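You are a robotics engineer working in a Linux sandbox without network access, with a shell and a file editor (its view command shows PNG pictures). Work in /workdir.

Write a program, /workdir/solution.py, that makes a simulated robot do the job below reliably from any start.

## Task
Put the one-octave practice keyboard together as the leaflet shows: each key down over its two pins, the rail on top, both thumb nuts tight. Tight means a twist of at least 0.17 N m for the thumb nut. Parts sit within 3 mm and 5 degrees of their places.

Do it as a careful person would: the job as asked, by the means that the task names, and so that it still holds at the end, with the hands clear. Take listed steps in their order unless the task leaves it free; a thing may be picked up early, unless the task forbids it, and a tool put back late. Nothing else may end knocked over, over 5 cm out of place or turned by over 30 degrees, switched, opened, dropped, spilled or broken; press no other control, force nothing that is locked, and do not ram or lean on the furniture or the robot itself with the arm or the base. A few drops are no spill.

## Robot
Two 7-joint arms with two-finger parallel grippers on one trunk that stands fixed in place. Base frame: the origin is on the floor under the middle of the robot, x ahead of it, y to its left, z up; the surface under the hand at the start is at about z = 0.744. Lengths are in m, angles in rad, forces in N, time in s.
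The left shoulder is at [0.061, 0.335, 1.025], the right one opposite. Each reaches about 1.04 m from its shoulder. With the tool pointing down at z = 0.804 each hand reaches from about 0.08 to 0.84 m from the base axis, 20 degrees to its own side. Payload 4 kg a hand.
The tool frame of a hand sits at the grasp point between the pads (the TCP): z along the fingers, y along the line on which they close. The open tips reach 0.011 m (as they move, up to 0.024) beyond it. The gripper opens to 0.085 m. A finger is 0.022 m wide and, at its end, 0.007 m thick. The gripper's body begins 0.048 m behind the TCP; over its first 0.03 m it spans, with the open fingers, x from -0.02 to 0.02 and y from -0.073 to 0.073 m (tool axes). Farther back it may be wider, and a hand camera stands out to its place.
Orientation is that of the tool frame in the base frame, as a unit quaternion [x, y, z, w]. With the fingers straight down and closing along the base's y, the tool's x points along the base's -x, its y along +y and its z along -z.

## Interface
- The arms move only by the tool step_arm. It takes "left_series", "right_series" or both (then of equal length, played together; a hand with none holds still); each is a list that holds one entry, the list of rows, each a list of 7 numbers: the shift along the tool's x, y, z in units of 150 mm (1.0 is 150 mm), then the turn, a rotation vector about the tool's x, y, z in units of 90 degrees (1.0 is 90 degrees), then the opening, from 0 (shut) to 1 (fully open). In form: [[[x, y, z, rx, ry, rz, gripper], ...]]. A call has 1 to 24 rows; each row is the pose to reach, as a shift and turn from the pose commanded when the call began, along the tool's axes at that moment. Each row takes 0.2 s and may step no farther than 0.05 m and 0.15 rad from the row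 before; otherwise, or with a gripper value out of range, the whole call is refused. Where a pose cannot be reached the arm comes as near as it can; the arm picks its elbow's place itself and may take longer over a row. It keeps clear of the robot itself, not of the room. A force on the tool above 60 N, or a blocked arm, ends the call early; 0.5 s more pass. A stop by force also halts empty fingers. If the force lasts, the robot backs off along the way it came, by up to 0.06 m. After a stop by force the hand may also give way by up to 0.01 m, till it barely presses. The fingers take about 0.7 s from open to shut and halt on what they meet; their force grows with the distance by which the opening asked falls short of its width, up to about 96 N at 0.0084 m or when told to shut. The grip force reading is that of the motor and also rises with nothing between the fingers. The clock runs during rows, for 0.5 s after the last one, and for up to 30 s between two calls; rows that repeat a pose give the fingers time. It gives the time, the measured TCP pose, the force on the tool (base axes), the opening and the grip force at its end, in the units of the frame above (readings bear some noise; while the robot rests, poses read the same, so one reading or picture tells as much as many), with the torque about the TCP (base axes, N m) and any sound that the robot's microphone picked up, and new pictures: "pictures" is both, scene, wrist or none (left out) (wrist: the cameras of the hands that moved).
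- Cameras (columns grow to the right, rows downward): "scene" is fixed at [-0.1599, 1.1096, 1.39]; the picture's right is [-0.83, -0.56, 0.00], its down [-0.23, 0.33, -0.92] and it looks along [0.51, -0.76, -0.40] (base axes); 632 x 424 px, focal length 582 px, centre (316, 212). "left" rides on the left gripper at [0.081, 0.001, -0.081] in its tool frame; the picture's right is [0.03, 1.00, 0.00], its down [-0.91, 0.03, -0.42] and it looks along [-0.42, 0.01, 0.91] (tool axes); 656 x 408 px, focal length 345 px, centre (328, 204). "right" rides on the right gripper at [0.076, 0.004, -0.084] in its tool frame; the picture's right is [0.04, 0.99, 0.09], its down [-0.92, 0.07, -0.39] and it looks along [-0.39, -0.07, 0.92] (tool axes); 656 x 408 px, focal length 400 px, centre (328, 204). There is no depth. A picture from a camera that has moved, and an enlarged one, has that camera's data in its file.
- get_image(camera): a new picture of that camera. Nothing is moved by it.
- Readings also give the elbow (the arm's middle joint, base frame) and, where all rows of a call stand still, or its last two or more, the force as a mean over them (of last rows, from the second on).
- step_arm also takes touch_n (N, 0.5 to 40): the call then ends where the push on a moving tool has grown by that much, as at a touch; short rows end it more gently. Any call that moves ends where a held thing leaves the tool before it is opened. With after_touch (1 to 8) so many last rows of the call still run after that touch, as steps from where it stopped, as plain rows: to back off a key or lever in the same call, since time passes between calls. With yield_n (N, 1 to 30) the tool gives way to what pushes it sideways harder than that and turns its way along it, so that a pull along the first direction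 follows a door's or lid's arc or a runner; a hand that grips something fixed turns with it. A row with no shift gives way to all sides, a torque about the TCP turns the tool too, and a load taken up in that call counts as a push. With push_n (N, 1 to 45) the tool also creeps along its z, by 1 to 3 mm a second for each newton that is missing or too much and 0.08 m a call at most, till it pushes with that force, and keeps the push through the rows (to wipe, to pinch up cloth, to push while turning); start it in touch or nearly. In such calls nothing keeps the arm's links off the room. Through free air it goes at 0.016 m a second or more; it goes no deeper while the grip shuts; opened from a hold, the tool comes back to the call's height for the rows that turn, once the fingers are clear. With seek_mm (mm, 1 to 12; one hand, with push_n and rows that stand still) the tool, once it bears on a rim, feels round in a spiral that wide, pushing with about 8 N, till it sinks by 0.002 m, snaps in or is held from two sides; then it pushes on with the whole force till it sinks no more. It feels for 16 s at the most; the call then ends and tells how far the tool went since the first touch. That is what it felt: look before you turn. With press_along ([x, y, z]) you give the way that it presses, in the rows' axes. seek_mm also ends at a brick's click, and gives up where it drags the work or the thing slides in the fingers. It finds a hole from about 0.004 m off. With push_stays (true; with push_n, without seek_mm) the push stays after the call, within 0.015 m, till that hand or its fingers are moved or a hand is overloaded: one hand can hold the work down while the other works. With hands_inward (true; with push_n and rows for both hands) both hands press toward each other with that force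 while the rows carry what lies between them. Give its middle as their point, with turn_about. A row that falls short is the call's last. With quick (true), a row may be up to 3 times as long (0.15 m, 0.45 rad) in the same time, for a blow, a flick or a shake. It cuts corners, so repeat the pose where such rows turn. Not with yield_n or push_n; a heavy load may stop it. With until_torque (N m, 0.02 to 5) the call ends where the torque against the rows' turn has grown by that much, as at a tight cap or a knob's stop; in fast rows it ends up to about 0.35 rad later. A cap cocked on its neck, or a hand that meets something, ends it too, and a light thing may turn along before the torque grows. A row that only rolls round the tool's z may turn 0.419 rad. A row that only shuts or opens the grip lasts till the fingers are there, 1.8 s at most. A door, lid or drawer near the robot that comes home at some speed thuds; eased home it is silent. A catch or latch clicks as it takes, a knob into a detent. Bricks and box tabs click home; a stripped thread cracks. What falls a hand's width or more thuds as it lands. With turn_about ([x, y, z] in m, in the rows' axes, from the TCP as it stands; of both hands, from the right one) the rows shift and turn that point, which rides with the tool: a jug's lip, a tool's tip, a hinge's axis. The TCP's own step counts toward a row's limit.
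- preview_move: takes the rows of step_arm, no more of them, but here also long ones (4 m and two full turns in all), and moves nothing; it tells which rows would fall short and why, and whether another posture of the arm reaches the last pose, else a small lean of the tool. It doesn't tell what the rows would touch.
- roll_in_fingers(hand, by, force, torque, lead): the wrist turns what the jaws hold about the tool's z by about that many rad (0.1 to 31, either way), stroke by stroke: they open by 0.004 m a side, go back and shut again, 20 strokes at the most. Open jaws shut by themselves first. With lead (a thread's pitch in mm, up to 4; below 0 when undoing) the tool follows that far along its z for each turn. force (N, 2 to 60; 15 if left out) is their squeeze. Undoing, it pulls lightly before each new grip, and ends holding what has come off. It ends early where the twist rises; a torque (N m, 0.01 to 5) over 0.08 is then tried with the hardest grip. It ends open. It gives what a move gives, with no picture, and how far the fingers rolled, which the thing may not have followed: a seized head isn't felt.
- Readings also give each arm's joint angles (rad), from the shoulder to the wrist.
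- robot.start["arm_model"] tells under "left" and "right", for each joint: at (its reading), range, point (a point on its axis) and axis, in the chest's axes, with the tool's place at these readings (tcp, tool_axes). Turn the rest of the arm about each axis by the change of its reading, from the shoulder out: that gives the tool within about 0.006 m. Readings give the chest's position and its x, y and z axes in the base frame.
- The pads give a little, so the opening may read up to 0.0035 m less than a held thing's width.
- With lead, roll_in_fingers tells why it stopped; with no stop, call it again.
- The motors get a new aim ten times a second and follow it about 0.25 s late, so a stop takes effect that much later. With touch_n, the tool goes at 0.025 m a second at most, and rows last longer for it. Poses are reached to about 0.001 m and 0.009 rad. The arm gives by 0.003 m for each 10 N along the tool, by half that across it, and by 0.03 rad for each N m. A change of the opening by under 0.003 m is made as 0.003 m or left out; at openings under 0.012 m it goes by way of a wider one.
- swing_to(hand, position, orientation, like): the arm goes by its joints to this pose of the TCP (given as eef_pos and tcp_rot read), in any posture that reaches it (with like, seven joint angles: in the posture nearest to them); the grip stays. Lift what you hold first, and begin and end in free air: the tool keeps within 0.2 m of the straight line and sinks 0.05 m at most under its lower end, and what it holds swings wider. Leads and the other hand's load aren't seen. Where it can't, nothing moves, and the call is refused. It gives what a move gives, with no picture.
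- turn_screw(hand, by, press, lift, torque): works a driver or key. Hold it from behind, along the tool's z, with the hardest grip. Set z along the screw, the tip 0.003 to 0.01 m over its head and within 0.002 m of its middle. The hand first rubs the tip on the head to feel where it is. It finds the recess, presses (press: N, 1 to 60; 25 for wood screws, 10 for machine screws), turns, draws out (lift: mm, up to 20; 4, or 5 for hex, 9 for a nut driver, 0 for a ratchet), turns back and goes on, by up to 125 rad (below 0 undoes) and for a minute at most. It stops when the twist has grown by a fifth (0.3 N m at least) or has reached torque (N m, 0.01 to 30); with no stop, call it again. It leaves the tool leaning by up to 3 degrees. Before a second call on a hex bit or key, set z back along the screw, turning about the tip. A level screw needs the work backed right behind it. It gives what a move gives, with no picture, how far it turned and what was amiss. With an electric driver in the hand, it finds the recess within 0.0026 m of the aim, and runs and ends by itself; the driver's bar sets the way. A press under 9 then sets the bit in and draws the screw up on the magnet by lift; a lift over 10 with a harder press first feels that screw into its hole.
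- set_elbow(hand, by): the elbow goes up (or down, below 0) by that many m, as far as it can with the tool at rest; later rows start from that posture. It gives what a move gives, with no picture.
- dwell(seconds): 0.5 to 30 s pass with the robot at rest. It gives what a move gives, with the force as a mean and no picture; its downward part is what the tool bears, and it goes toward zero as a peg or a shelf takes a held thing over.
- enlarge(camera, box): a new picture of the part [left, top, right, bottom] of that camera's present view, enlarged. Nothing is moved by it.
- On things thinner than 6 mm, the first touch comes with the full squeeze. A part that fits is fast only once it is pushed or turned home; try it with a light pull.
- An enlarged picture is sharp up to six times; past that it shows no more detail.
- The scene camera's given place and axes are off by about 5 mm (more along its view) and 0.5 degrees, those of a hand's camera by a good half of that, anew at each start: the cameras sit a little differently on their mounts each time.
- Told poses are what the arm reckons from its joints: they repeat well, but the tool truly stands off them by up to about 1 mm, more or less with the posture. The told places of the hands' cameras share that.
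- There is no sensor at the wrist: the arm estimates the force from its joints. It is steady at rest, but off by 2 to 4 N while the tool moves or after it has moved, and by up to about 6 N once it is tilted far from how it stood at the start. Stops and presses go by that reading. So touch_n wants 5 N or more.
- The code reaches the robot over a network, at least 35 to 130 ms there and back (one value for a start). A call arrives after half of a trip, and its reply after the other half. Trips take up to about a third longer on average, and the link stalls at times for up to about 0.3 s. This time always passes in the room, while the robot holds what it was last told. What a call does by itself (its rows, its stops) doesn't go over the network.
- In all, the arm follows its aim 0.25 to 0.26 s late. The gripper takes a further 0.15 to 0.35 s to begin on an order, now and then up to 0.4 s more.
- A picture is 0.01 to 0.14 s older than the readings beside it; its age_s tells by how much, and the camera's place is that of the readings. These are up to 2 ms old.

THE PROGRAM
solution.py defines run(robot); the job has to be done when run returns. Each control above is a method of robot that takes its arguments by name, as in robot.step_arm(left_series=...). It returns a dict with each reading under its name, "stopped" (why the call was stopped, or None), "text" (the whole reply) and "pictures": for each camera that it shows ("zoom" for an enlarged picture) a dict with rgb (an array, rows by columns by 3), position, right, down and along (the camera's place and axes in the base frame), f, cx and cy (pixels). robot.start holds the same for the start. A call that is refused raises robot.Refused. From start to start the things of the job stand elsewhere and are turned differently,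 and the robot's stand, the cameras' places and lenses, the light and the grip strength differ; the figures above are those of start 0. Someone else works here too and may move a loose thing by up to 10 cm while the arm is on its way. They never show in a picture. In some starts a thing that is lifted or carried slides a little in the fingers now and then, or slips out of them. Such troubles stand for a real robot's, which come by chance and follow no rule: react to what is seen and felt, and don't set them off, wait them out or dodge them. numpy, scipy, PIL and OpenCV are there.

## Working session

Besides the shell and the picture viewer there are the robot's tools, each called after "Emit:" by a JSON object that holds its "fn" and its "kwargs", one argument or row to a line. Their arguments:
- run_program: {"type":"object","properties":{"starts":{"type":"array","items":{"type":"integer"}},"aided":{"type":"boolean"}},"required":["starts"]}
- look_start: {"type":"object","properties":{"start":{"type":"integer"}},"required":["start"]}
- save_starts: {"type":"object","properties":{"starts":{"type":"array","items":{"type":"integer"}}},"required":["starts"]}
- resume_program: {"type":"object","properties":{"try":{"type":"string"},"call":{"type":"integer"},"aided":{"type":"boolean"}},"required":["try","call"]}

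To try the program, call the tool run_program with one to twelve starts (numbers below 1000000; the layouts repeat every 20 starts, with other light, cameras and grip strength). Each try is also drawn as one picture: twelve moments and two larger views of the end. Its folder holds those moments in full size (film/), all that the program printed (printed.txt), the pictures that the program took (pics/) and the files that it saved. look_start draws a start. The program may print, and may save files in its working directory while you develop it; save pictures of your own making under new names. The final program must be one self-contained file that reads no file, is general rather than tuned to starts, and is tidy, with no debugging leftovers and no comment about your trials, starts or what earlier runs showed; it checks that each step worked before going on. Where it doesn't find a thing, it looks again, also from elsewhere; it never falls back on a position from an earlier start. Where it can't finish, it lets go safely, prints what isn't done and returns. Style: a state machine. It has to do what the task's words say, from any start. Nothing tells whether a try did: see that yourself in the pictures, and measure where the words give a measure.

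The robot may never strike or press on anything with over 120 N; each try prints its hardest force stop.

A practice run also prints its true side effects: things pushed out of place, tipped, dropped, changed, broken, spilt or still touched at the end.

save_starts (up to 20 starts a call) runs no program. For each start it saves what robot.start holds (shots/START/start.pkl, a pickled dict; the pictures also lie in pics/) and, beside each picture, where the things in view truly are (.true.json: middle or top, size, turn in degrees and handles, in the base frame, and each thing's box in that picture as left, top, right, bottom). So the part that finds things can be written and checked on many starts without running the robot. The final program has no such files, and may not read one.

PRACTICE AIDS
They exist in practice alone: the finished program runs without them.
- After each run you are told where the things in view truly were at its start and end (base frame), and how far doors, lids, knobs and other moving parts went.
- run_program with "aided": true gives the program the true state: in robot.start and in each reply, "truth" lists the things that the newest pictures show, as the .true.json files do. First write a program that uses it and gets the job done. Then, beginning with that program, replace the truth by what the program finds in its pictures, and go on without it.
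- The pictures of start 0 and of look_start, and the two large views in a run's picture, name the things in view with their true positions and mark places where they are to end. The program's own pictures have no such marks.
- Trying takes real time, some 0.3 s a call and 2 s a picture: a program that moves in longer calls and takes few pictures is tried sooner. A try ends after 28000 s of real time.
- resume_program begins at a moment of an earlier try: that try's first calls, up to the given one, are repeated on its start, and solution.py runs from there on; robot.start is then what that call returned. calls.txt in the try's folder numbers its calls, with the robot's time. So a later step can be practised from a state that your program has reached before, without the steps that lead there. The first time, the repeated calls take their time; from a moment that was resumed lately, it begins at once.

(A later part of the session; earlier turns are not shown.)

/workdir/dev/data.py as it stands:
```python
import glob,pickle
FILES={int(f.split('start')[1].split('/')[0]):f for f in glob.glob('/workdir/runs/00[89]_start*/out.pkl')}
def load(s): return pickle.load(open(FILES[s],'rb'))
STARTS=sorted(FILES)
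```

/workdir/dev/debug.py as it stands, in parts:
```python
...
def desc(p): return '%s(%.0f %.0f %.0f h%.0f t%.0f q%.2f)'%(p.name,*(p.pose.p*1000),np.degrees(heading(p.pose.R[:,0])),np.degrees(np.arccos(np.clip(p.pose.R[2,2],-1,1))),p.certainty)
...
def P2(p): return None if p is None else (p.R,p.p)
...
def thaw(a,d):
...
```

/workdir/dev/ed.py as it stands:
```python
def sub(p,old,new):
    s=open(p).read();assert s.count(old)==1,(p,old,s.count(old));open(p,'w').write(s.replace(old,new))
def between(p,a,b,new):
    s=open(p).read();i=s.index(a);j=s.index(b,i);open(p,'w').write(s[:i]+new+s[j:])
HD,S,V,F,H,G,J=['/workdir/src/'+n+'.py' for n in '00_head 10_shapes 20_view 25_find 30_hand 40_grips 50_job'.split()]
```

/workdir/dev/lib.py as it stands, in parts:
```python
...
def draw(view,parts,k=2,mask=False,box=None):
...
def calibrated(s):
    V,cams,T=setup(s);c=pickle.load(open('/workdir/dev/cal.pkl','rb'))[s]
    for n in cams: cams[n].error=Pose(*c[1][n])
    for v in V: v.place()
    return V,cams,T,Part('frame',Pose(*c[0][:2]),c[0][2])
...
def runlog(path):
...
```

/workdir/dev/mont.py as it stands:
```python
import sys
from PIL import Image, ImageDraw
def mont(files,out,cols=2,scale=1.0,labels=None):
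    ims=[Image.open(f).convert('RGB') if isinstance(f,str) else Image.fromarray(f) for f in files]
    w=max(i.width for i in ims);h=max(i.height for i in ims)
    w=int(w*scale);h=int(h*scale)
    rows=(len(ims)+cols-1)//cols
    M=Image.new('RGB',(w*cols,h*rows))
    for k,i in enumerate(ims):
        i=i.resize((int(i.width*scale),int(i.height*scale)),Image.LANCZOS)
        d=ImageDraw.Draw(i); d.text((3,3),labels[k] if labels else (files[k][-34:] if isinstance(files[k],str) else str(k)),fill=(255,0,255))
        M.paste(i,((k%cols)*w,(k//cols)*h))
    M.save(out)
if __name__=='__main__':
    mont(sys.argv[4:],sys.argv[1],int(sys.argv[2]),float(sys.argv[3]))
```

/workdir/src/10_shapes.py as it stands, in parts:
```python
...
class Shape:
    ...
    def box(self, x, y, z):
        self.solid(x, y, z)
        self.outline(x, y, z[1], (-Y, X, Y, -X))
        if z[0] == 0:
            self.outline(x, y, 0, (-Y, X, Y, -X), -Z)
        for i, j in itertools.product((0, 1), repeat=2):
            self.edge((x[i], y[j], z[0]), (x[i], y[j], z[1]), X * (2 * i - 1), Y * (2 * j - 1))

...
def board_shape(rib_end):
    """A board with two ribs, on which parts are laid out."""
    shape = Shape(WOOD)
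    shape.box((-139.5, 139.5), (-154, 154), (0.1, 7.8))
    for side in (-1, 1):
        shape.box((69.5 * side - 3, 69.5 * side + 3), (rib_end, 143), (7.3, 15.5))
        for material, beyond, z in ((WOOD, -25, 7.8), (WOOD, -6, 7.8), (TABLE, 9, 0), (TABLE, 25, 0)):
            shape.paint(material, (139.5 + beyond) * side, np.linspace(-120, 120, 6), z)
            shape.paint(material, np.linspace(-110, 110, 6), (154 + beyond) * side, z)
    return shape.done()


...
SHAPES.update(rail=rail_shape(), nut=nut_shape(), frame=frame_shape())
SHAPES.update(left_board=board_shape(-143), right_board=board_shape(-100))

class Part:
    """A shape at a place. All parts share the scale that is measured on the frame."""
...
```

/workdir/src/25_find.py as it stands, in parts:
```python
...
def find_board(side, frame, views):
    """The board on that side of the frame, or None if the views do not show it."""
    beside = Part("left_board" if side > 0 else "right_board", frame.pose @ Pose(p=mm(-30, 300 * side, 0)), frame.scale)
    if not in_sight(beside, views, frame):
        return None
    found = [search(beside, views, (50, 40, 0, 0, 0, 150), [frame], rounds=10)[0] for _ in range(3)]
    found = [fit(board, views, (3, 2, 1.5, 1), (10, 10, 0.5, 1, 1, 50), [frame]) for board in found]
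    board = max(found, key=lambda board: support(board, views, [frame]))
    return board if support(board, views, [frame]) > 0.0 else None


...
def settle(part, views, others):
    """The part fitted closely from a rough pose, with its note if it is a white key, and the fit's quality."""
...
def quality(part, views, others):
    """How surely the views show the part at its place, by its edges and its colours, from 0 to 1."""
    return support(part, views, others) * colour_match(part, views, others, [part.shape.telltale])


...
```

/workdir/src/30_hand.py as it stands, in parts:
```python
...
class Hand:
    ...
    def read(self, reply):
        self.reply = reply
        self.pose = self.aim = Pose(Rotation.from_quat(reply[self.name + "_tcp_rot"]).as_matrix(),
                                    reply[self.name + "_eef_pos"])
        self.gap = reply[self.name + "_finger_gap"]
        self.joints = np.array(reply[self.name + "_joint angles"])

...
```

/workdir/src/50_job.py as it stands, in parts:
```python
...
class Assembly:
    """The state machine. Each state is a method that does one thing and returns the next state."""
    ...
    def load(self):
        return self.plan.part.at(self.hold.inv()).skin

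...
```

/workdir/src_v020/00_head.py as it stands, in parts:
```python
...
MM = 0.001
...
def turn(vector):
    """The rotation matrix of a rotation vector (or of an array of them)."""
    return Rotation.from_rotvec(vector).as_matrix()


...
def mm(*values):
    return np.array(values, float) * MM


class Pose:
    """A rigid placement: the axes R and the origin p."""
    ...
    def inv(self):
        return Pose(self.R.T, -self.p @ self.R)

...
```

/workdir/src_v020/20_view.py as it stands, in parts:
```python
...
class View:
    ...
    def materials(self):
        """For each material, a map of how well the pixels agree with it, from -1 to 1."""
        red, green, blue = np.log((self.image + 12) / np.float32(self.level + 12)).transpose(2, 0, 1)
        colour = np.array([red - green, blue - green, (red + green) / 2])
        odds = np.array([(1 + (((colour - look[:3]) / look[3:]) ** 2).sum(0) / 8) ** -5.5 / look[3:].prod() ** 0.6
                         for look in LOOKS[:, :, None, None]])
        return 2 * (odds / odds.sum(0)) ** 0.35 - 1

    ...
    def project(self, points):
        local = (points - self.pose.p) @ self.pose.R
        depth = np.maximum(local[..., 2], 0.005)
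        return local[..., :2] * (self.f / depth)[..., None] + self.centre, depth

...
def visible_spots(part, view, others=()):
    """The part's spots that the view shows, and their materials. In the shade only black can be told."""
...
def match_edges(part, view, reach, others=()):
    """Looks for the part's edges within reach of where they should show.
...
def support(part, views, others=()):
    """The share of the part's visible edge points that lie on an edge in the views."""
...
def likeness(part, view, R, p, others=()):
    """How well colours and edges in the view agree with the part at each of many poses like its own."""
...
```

```bash
cd /workdir && python - <<'E'
exec(open('/workdir/dev/lib.py').read())
from collections import defaultdict
D=defaultdict(list)
for s in STARTS[:12]:
    V,cams,T,f=calibrated(s)
    for side,hand,nm in((1,'left','white key board'),(-1,'right','black key board')):
        t=[t for t in T if t['name']==nm][0]
        b=Part(hand+'_board',Pose(turn(Z*np.radians(t['yaw']+90)),[*t['centre'][:2],f.pose.p[2]]),f.scale)
        for v in [v for v in V if v.hand==hand and v.tag=='survey']:
            P,sl,off,w=match_edges(b,v,3*MM,[f]);L=b.pose.inv()(P)/MM/f.scale;S=sl@b.pose.R
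            for l,g,o in zip(L,S,off):
                if o>50:continue
                k=np.abs(g[:2]).argmax();D[(k,round(l[k]),round(l[2]))].append(o/g[k]*1000)
for k in sorted(D):
    if len(D[k])>60:print(k,len(D[k]),np.percentile(D[k],[25,50,75]))
E
```

```text
(np.int64(0), -140, 8) 1416 [0.19 0.92 1.65]
(np.int64(0), -139, 8) 883 [-0.05  0.59  1.23]
(np.int64(0), -73, 16) 574 [0.12 1.23 2.04]
(np.int64(0), -72, 15) 319 [0.53 1.15 1.69]
(np.int64(0), -72, 16) 1082 [0.58 1.59 2.16]
(np.int64(0), -67, 16) 849 [-0.39  1.59  2.63]
(np.int64(0), -66, 15) 275 [0.38 2.17 2.64]
(np.int64(0), -66, 16) 799 [-0.72  1.53  2.66]
(np.int64(0), 66, 15) 136 [0.9  1.41 1.95]
(np.int64(0), 66, 16) 948 [0.28 1.28 2.04]
(np.int64(0), 67, 15) 186 [0.93 1.32 1.71]
(np.int64(0), 67, 16) 690 [0.39 1.51 2.1 ]
(np.int64(0), 72, 15) 212 [-0.21  1.76  2.42]
(np.int64(0), 72, 16) 1070 [-2.22  0.75  2.4 ]
(np.int64(0), 73, 15) 101 [-1.46  0.69  2.4 ]
(np.int64(0), 73, 16) 524 [-1.84  0.48  2.24]
(np.int64(0), 139, 8) 1017 [-1.33 -0.67  0.09]
(np.int64(0), 140, 8) 1099 [-1.27 -0.57  0.31]
(np.int64(1), -154, 8) 2366 [0.06 0.78 1.41]
(np.int64(1), -143, 16) 203 [-2.01 -0.71  1.12]
(np.int64(1), -100, 16) 207 [-1.07 -0.28  0.35]
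(np.int64(1), 143, 15) 64 [-0.52  0.85  1.35]
(np.int64(1), 143, 16) 393 [-0.2   0.64  1.59]
(np.int64(1), 154, 8) 2402 [-1.3  -0.69  0.01]
```

```bash
cd /workdir && python - <<'E'
exec(open('/workdir/dev/ed.py').read())
sub(S,"shape.box((-139.5, 139.5), (-154, 154), (0.1, 7.8))","shape.box((-139, 139), (-153.5, 153.5), (0.1, 7.8))")
sub(S,"shape.box((69.5 * side - 3, 69.5 * side + 3), (rib_end, 143), (7.3, 15.5))","shape.box((69.5 * side - 1.6, 69.5 * side + 4.6), (rib_end, 143.7), (7.3, 15.5))")
sub(S,"(139.5 + beyond)","(139 + beyond)");sub(S,"(154 + beyond)","(153.5 + beyond)");sub(S,"board_shape(-143)","board_shape(-143.7)");sub(S,"board_shape(-100)","board_shape(-100.3)")
sub(F,"return board if support(board, views, [frame]) > 0.0 else None","return board if quality(board, views, [frame]) > 0.35 else None")
E
python - <<'E'
exec(open('/workdir/dev/lib.py').read())
exec(open('/workdir/dev/debug.py').read().split('def _snap')[0]);exec('def P2'+open('/workdir/dev/debug.py').read().split('def P2')[1])
import types
d=pickle.load(open('runs/022_start111/out.pkl','rb'));st=dict(d['start'],pictures=d['pictures'])
a=Assembly(types.SimpleNamespace(start=st));thaw(a,d['snaps'][186])
V=runlog('022_start111');f=a.frame
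for I in ((48,49,50),(57,58,59)):
  W=[V[i] for i in I];best=[]
  for roll in (-1.57,-1.2):
   for k in range(3):
    R=turn(Z*.05)@turn(X*roll);p=Part('F',Pose(R,np.array([.407,.229,.748])-R@mm(-17,0,12)),f.scale)
    p,q=settle(p,W,[f]+a.loose);best.append((q,p));print(desc(p),'%.2f sup %.2f'%(q,support(p,W,[f]+a.loose)))
  p=max(best,key=lambda e:e[0])[1]
  for v in W:
    s,m=visible_spots(p,v,[f]+a.loose);c,r=np.rint(v.project(s)[0]).astype(int).T
    print(m,v.materials[m,r,c].round(1),likeness(p,v,p.pose.R[None],p.pose.p[None]))
  ims=[draw(v,[p],3,box=[int(v.project(p.pose.p)[0][0])-50,0,int(v.project(p.pose.p)[0][0])+50,408]) for v in W]+(ims if I[0]>50 else [])
mont(ims,'pics/a.png',6)
E
```

```text
F(426 214 746 h3 t96 q0.00) 0.46 sup 0.63
B(425 215 747 h3 t89 q0.00) 0.46 sup 0.64
F(425 220 737 h3 t66 q0.00) 0.56 sup 0.84
F(425 220 737 h3 t66 q0.00) 0.56 sup 0.84
F(425 220 737 h3 t66 q0.00) 0.56 sup 0.84
F(425 220 737 h3 t66 q0.00) 0.56 sup 0.84
[1 1 1 1 4 4 4 0 0 0 0 0 0] [ 0.2  0.2  0.1  0.1  1.   1.   1.   0.8  0.2 -0.  -0.1 -0.1 -0. ] [0.4]
[1 1 1 1 4 4 4 0 0 0 0 0 0] [ 0.4  0.1  0.  -0.3  1.   1.   1.  -0.2 -0.2 -0.4 -0.4 -0.4 -0.4] [0.37]
[1 1 1 1 4 4 4 0 0 0 0 0 0] [ 0.4  0.   0.1 -0.   1.   0.9  1.  -0.2 -0.2 -0.5 -0.5 -0.4 -0.5] [0.43]
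G(425 220 738 h3 t66 q0.00) 0.44 sup 0.76
F(426 215 749 h3 t112 q0.00) 0.38 sup 0.58
F(425 220 737 h3 t66 q0.00) 0.49 sup 0.88
G(425 220 738 h3 t66 q0.00) 0.44 sup 0.76
F(425 220 737 h3 t66 q0.00) 0.49 sup 0.88
F(425 220 737 h3 t66 q0.00) 0.50 sup 0.88
[1 1 1 1 4 4 4 0 0 0 0 0 0] [ 0.1 -0.1  0.  -0.2  1.   1.   1.  -0.1 -0.1 -0.4 -0.5 -0.5 -0.5] [0.41]
[1 1 1 1 4 4 4 0 0 0 0 0 0] [ 0.5  0.2  0.2 -0.   0.9  0.8  0.9 -0.1 -0.1 -0.3 -0.5 -0.4 -0.4] [0.41]
[1 1 1 1 4 4 0 0 0 0 0 0] [ 0.2  0.   0.2 -0.1  0.8  0.6 -0.2 -0.3 -0.4 -0.5 -0.4 -0.4] [0.36]
```

View /workdir/pics/a.png

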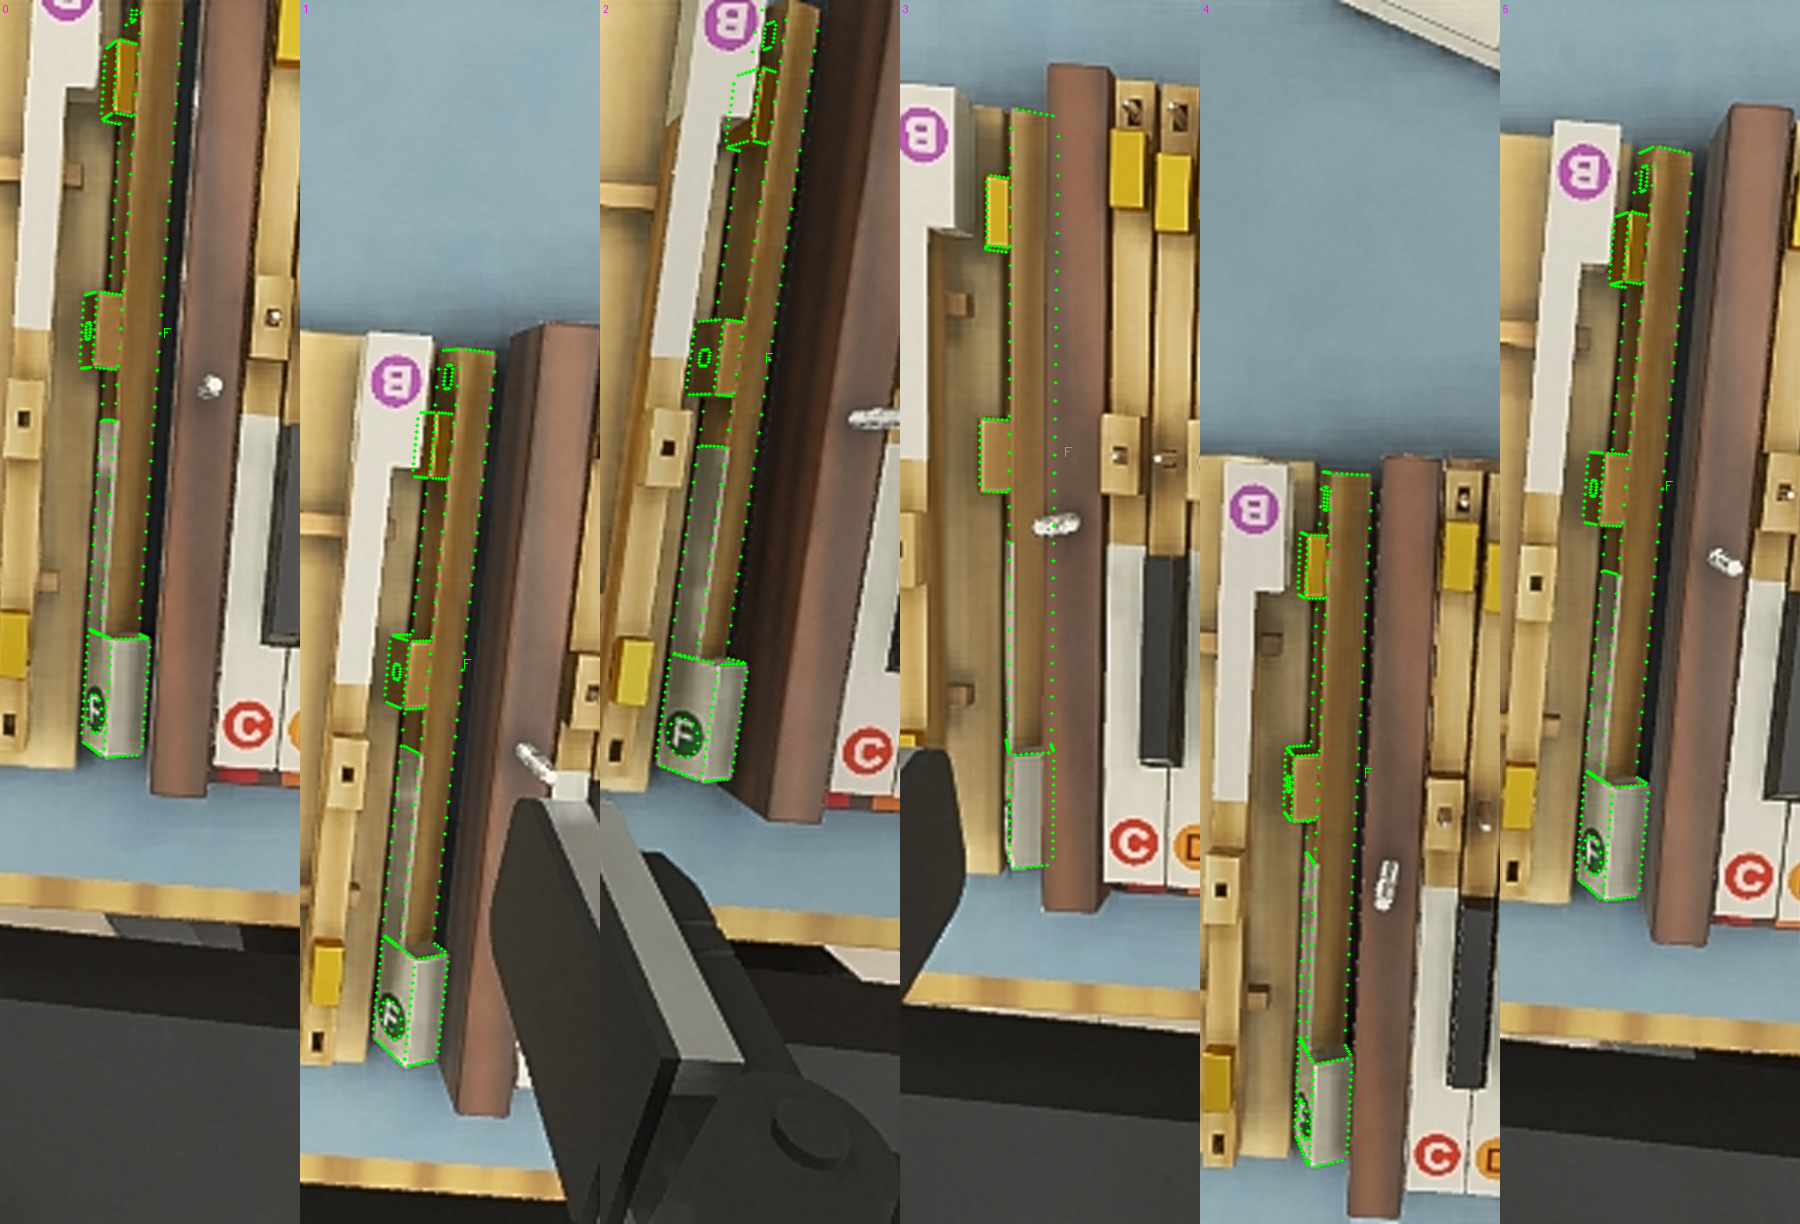

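```bash
cd /workdir && wc -l src/*.py && cat src/00_head.py src/10_shapes.py
```

```text
   81 src/00_head.py
  244 src/10_shapes.py
  242 src/20_view.py
  174 src/25_find.py
  163 src/30_hand.py
  152 src/40_grips.py
  488 src/50_job.py
 1544 total
"""Assembles the one-octave practice keyboard: twelve keys, the rail and two thumb nuts.

The parts are found in the hand cameras' pictures by fitting their shapes to colours and edges. The
cameras are calibrated on the keyboard frame. A state machine then takes the parts in the leaflet's
order, measures each in the fingers, sets it on its pins or studs and checks that it sits there.
"""
import colorsys
import itertools
from collections import Counter, namedtuple
from enum import Enum
from functools import cached_property

import cv2
import numpy as np
from scipy import ndimage
from scipy.spatial.transform import Rotation

MM = 0.001
X, Y, Z = np.eye(3)
RANDOM = np.random.default_rng(0)


# ---------------------------------------------------------------------------------------- geometry

def unit(v):
    return v / np.maximum(np.linalg.norm(v, axis=-1, keepdims=True), 1e-12)


def turn(vector):
    """The rotation matrix of a rotation vector (or of an array of them)."""
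    return Rotation.from_rotvec(vector).as_matrix()


def rotvec(matrix):
    return Rotation.from_matrix(matrix).as_rotvec()


def wrap(angle):
    return (angle + np.pi) % (2 * np.pi) - np.pi


def heading(v):
    return np.arctan2(v[1], v[0])


def mm(*values):
    return np.array(values, float) * MM


class Pose:
    """A rigid placement: the axes R and the origin p."""

    def __init__(self, R=None, p=(0, 0, 0)):
        self.R = np.eye(3) if R is None else np.array(R, float)
        self.p = np.array(p, float)

    def __call__(self, points):
        return points @ self.R.T + self.p

    def __matmul__(self, other):
        return Pose(self.R @ other.R, self(other.p))

    def inv(self):
        return Pose(self.R.T, -self.p @ self.R)

    def shifted(self, by):
        return Pose(self.R, self.p + by)

    def turned(self, vector, about=None):
        about = self.p if about is None else about
        R = turn(vector)
        return Pose(R @ self.R, about + R @ (self.p - about))

    def minus(self, other):
        """The shift and the turn that lead from the other pose to this one."""
        return np.r_[self.p - other.p, rotvec(self.R @ other.R.T)]

    def plus(self, step):
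        return Pose(turn(step[3:]) @ self.R, self.p + step[:3])


# ------------------------------------------------------------------------------------------- parts
# Sizes are in mm at scale 1. x runs from the front of the keyboard to its rear and is 0 at the
# balance pins, y runs to the left, z up from a part's underside.

WOOD, WHITE, BLACK, BROWN, BRASS, FELT, SHADE, TABLE = range(8)

HEAD_PITCH = 22.63
PIN_Y = np.r_[3.5 - (np.arange(5) + 0.5) * 3 / 5, 0.5 - (np.arange(7) + 0.5) * 4 / 7] * HEAD_PITCH
WHITE_SEATS = dict(C=0, D=2, E=4, F=5, G=7, A=9, B=11)
HEAD_Y = {note: (3 - k) * HEAD_PITCH - PIN_Y[seat] for k, (note, seat) in enumerate(WHITE_SEATS.items())}
WEIGHT_X = dict(C=87.6, D=85.6, E=83.7, F=81.8, G=79.8, A=77.9, B=75.9, black=82.0)
STICKER_X = -135.7
STICKER_HUE = dict(C=359, D=30, E=54, F=129, G=189, A=229, B=290)
REAR_PIN_X, PIN_TOP, BED, CHEEK_TOP = 106.0, 57.0, 24.3, 42.0
STUD_X, STUD_Y, STUD_TOP, THREAD_TOP = -22.9, 90.55, 70.6, 64.3
KEY_HALF, KEY_TOP, RAIL_TOP, NUT_RADIUS, NUT_TOP, COLLAR = 6.0, 15.1, 17.0, 11.7, 14.1, 4.5


class Shape:
    """What a part looks like: points along its edges, spots on its faces, and solid boxes, the main one first."""

    def __init__(self, telltale):
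        self.telltale, self.edges, self.spots, self.boxes = telltale, [], [], []

    def edge(self, a, b, face, other_face, radius=0.0):
        a, b = np.array(a, float), np.array(b, float)
        count = int(np.ceil(1.3 * np.linalg.norm(b - a) ** 0.6))
        for t in np.arange(1, count + 1) / (count + 1):
            self.edges.append(np.r_[(a + (b - a) * t) * MM, unit(b - a), face, other_face, radius * MM])

    def outline(self, x, y, z, faces=(Z, Z, Z, Z), up=Z):
        corners = [(x[0], y[0], z), (x[1], y[0], z), (x[1], y[1], z), (x[0], y[1], z)]
        for k in range(4):
            self.edge(corners[k], corners[(k + 1) % 4], up, faces[k])

    def stripe(self, x, y, z):
        for at in x:
            self.edge((at, y[0], z), (at, y[1], z), Z, Z)

    def ring(self, x, y, z, radius, count, up=Z, solid=False):
        for angle in np.arange(count) * 2 * np.pi / count:
            out = np.array([np.cos(angle), np.sin(angle), 0])
            self.edges.append(np.r_[mm(x, y, z) + out * radius * MM, np.cross(Z, out), up, out if solid else up, 0])

    def rod(self, x, y, z, radius):
        for side in (-radius, radius):
            self.edge((x, y, z[0]), (x, y, z[1]), Z, -Z, side)

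    def paint(self, material, xs, ys, zs, face=Z):
        for point in itertools.product(*map(np.atleast_1d, (xs, ys, zs))):
            self.spots.append(np.r_[mm(*point), face, material])

    def coat(self, material, xs, y, z):
        """Spots along the middle of the four long faces of a box."""
        for side, k in ((-1, 0), (1, 1)):
            self.paint(material, xs, y[k], np.mean(z), Y * side)
            self.paint(material, xs, np.mean(y), z[k], Z * side)

    def solid(self, x, y, z):
        self.boxes.append(np.transpose([x, y, z]) * MM)

    def box(self, x, y, z):
        self.solid(x, y, z)
        self.outline(x, y, z[1], (-Y, X, Y, -X))
        if z[0] == 0:
            self.outline(x, y, 0, (-Y, X, Y, -X), -Z)
        for i, j in itertools.product((0, 1), repeat=2):
            self.edge((x[i], y[j], z[0]), (x[i], y[j], z[1]), X * (2 * i - 1), Y * (2 * j - 1))

    def slot(self, x, half, top):
        for z, up in ((top, Z), (0, -Z)):
            self.outline((x - half, x + half), (-2.05, 2.05), z, (up,) * 4, up)

    def done(self):
        self.edges, self.spots, self.boxes = map(np.array, (self.edges, self.spots, self.boxes))
        return self

    def joined(self, other, pose):
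        """This shape with the colours and the solids of another one that sits on it."""
        both = Shape(self.telltale)
        both.edges = self.edges
        both.spots = np.r_[self.spots, np.c_[pose(other.spots[:, :3]), other.spots[:, 3:6] @ pose.R.T, other.spots[:, 6]]]
        both.boxes = np.r_[self.boxes, np.sort(pose(other.boxes), axis=1)]
        return both

    @cached_property
    def skin(self):
        return surface_points(self.boxes)


def surface_points(boxes, spacing=4 * MM):
    points = []
    for low, high in boxes:
        grid = np.stack(np.meshgrid(*(np.linspace(a, b, int((b - a) / spacing) + 2) for a, b in zip(low, high))), -1)
        points.append(grid[((grid == low) | (grid == high)).any(-1)])
    return np.concatenate(points)


def box_distance(points, boxes):
    """How far each point is from the nearest of the boxes; below 0 inside one."""
    out = np.maximum(boxes[:, 0] - points[..., None, :], points[..., None, :] - boxes[:, 1])
    return (np.linalg.norm(np.maximum(out, 0), axis=-1) + np.minimum(out.max(-1), 0)).min(-1)


def key_shape(name):
    shape = Shape(BLACK if name == "black" else WHITE)
    width, height, weight = (-KEY_HALF, KEY_HALF), (0, KEY_TOP), WEIGHT_X[name]
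    if name == "black":
        cap = np.linspace(-96, -35, 7)
        shape.box((-104, 115.3), width, height)
        shape.solid((-100, -31.9), (-4.8, 4.8), (KEY_TOP - 0.5, 26.6))
        shape.outline((-99.1, -31.9), (-4.8, 4.8), 26.6, (-Y, X, Y, -X))
        shape.stripe([-31.9], width, KEY_TOP)
        shape.paint(BLACK, cap, 0, 26.6)
        shape.paint(WOOD, cap, 0, 0, -Z)
        for side in (-1, 1):
            shape.edge((-31.9, KEY_HALF * side, 0), (-31.9, KEY_HALF * side, KEY_TOP), Y * side, Y * side)
            shape.edge((-31.9, 4.8 * side, KEY_TOP), (-31.9, 4.8 * side, 26.6), X, Y * side)
            shape.paint(BLACK, cap, KEY_HALF * side, 9, Y * side)
        shape.slot(0, 2.7, KEY_TOP)
    else:
        y, head = HEAD_Y[name], [-146, -124, -117, -110]
        shape.box((-106.3, 115.3), width, height)
        shape.box((-148.9, -105.8), (y - 10.7, y + 10.7), height)
        shape.box((-12.5, 12.5), width, (KEY_TOP - 0.5, 24.7))
        shape.stripe([-29.8], width, KEY_TOP)
        shape.ring(STICKER_X, y, KEY_TOP, 7.0, 12)
        shape.coat(WHITE, head, (y - 10.7, y + 10.7), height)
        shape.paint(WHITE, head, y + np.copysign(8.3, y), 0, -Z)
        shape.paint(WHITE, np.linspace(-96, -33, 6), 0, KEY_TOP)
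        shape.slot(0, 2.7, 24.7)
    shape.box((weight - 11.3, weight + 11.3), (-5.2, 5.2), (KEY_TOP - 0.5, 22.5))
    shape.coat(BRASS, weight + np.array([-7, 0, 7]), (-5.2, 5.2), (KEY_TOP, 22.5))
    shape.coat(WOOD, [-24, -18, 18, 30, 42, 54], width, height)
    shape.slot(REAR_PIN_X, 4.0, KEY_TOP)
    return shape.done()


def rail_shape():
    shape = Shape(BROWN)
    shape.box((-100.1, 100.1), (-7.1, 7.1), (0, RAIL_TOP))
    shape.coat(BROWN, np.r_[-97, np.linspace(-80, 80, 9), 97], (-7.1, 7.1), (0, RAIL_TOP))
    for x, (z, up) in itertools.product((-STUD_Y, STUD_Y), ((0, -Z), (RAIL_TOP, Z))):
        shape.ring(x, 0, z, 3.4, 12, up)
    return shape.done()


def nut_shape():
    shape = Shape(BRASS)
    for x, y in ((11.1, 3.5), (8.3, 8.3), (3.5, 11.1)):
        shape.solid((-x, x), (-y, y), (COLLAR, NUT_TOP))
    shape.solid((-4.2, 4.2), (-4.2, 4.2), (0, NUT_TOP))
    shape.rod(0, 0, (COLLAR, NUT_TOP), NUT_RADIUS)
    shape.rod(0, 0, (0, COLLAR), 6.0)
    shape.ring(0, 0, 0, 6.0, 16, -Z, solid=True)
    for z, bore_z, up in ((COLLAR, 0, -Z), (NUT_TOP, NUT_TOP, Z)):
        shape.ring(0, 0, z, NUT_RADIUS, 31, up, solid=True)
        shape.ring(0, 0, bore_z, 3.2, 16, up)
    for angle in np.arange(10) * np.pi / 5:
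        out = np.array([np.cos(angle), np.sin(angle), 0])
        shape.paint(BRASS, *out[:2] * NUT_RADIUS, [7, 11], out)
        shape.paint(BRASS, *out[:2] * 8, NUT_TOP)
        shape.paint(BRASS, *out[:2] * 9, COLLAR, -Z)
    return shape.done()


def frame_shape():
    shape = Shape(FELT)
    inside, across = (-80.4, 80.4), np.linspace(-66, 66, 5)
    shape.solid((-160, 119), (-81, 81), (0, 16))
    for side in (-1, 1):
        shape.box((-159.8, 118.5), sorted((80.4 * side, 99.7 * side)), (0, CHEEK_TOP))
        shape.paint(BROWN, np.linspace(-150, 110, 7), 90 * side, CHEEK_TOP)
        shape.rod(STUD_X, STUD_Y * side, (CHEEK_TOP, STUD_TOP - 1), 2.9)
        shape.ring(STUD_X, STUD_Y * side, STUD_TOP, 2.1, 10)
        shape.solid((STUD_X - 2.1, STUD_X + 2.1), (STUD_Y * side - 2.1, STUD_Y * side + 2.1), (CHEEK_TOP, STUD_TOP))
    for x, z in (((-142.2, -127.8), 18.8), ((-100.5, -88.5), 19.6), ((95.3, 115.3), 22.9)):
        shape.stripe(x, inside, z)
        shape.paint(FELT, x[0] + 6, across, z)
    shape.stripe((-8.4, 8.4), inside, 21.9)
    shape.stripe((-160, -150.8), inside, 22.9)
    shape.paint(WOOD, [-114, -75, -35, 35, 75], across[::2], 16)
    for y in PIN_Y:
        shape.ring(0, y, 23.4, 4.9, 10)
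        for x, top in ((0, PIN_TOP), (REAR_PIN_X, 51.1)):
            shape.rod(x, y, (BED, top - 2), 1.55)
            shape.ring(x, y, top, 0.75, 4)
            shape.solid((x - 1.2, x + 1.2), (y - 1.2, y + 1.2), (16, top))
    for y in np.arange(-3, 4) * HEAD_PITCH:
        shape.outline((-159.5, -152.3), (y - 6.9, y + 6.9), 22.9)
    return shape.done()


def board_shape(rib_end):
    """A board with two ribs, on which parts are laid out."""
    shape = Shape(WOOD)
    shape.box((-139, 139), (-153.5, 153.5), (0.1, 7.8))
    for side in (-1, 1):
        shape.box((69.5 * side - 1.6, 69.5 * side + 4.6), (rib_end, 143.7), (7.3, 15.5))
        for material, beyond, z in ((WOOD, -25, 7.8), (WOOD, -6, 7.8), (TABLE, 9, 0), (TABLE, 25, 0)):
            shape.paint(material, (139 + beyond) * side, np.linspace(-120, 120, 6), z)
            shape.paint(material, np.linspace(-110, 110, 6), (153.5 + beyond) * side, z)
    return shape.done()


SHAPES = {name: key_shape(name) for name in WEIGHT_X}
SHAPES.update(rail=rail_shape(), nut=nut_shape(), frame=frame_shape())
SHAPES.update(left_board=board_shape(-143.7), right_board=board_shape(-100.3))


class Part:
    """A shape at a place. All parts share the scale that is measured on the frame."""

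    def __init__(self, name, pose, scale, shape=None):
        self.name, self.pose, self.scale, self.shape = name, pose, scale, shape or SHAPES[name]
        self.certainty = 0.0

    def at(self, pose):
        return Part(self.name, pose, self.scale, self.shape)

    @cached_property
    def skin(self):
        return self.pose(self.shape.skin * self.scale)

    def point(self, x, y, z):
        return self.pose(mm(x, y, z) * self.scale)

    def hides(self, points, eye):
        """Which of the points lie behind this part as seen from the eye."""
        back = self.pose.inv()
        start = back(points)[:, None] / self.scale
        way = back(eye) / self.scale - start + 1e-12
        near = (self.shape.boxes[:, 0] + 0.2 * MM - start) / way
        far = (self.shape.boxes[:, 1] - 0.2 * MM - start) / way
        return (np.maximum(np.minimum(near, far).max(2), 0) < np.maximum(near, far).min(2)).any(1)

    def overlaps(self, other, share):
        """Whether more than that share of this part's core lies in the other part."""
        low, high = self.shape.boxes.transpose(1, 0, 2)
        core = (low + high) / 2 + np.linspace(-0.45, 0.45, 9)[:, None, None] * (high - low) * X
        core = (other.pose.inv() @ self.pose)(core * self.scale)
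        return np.mean(box_distance(core, other.shape.boxes * other.scale) < 1.5 * MM) > share
```

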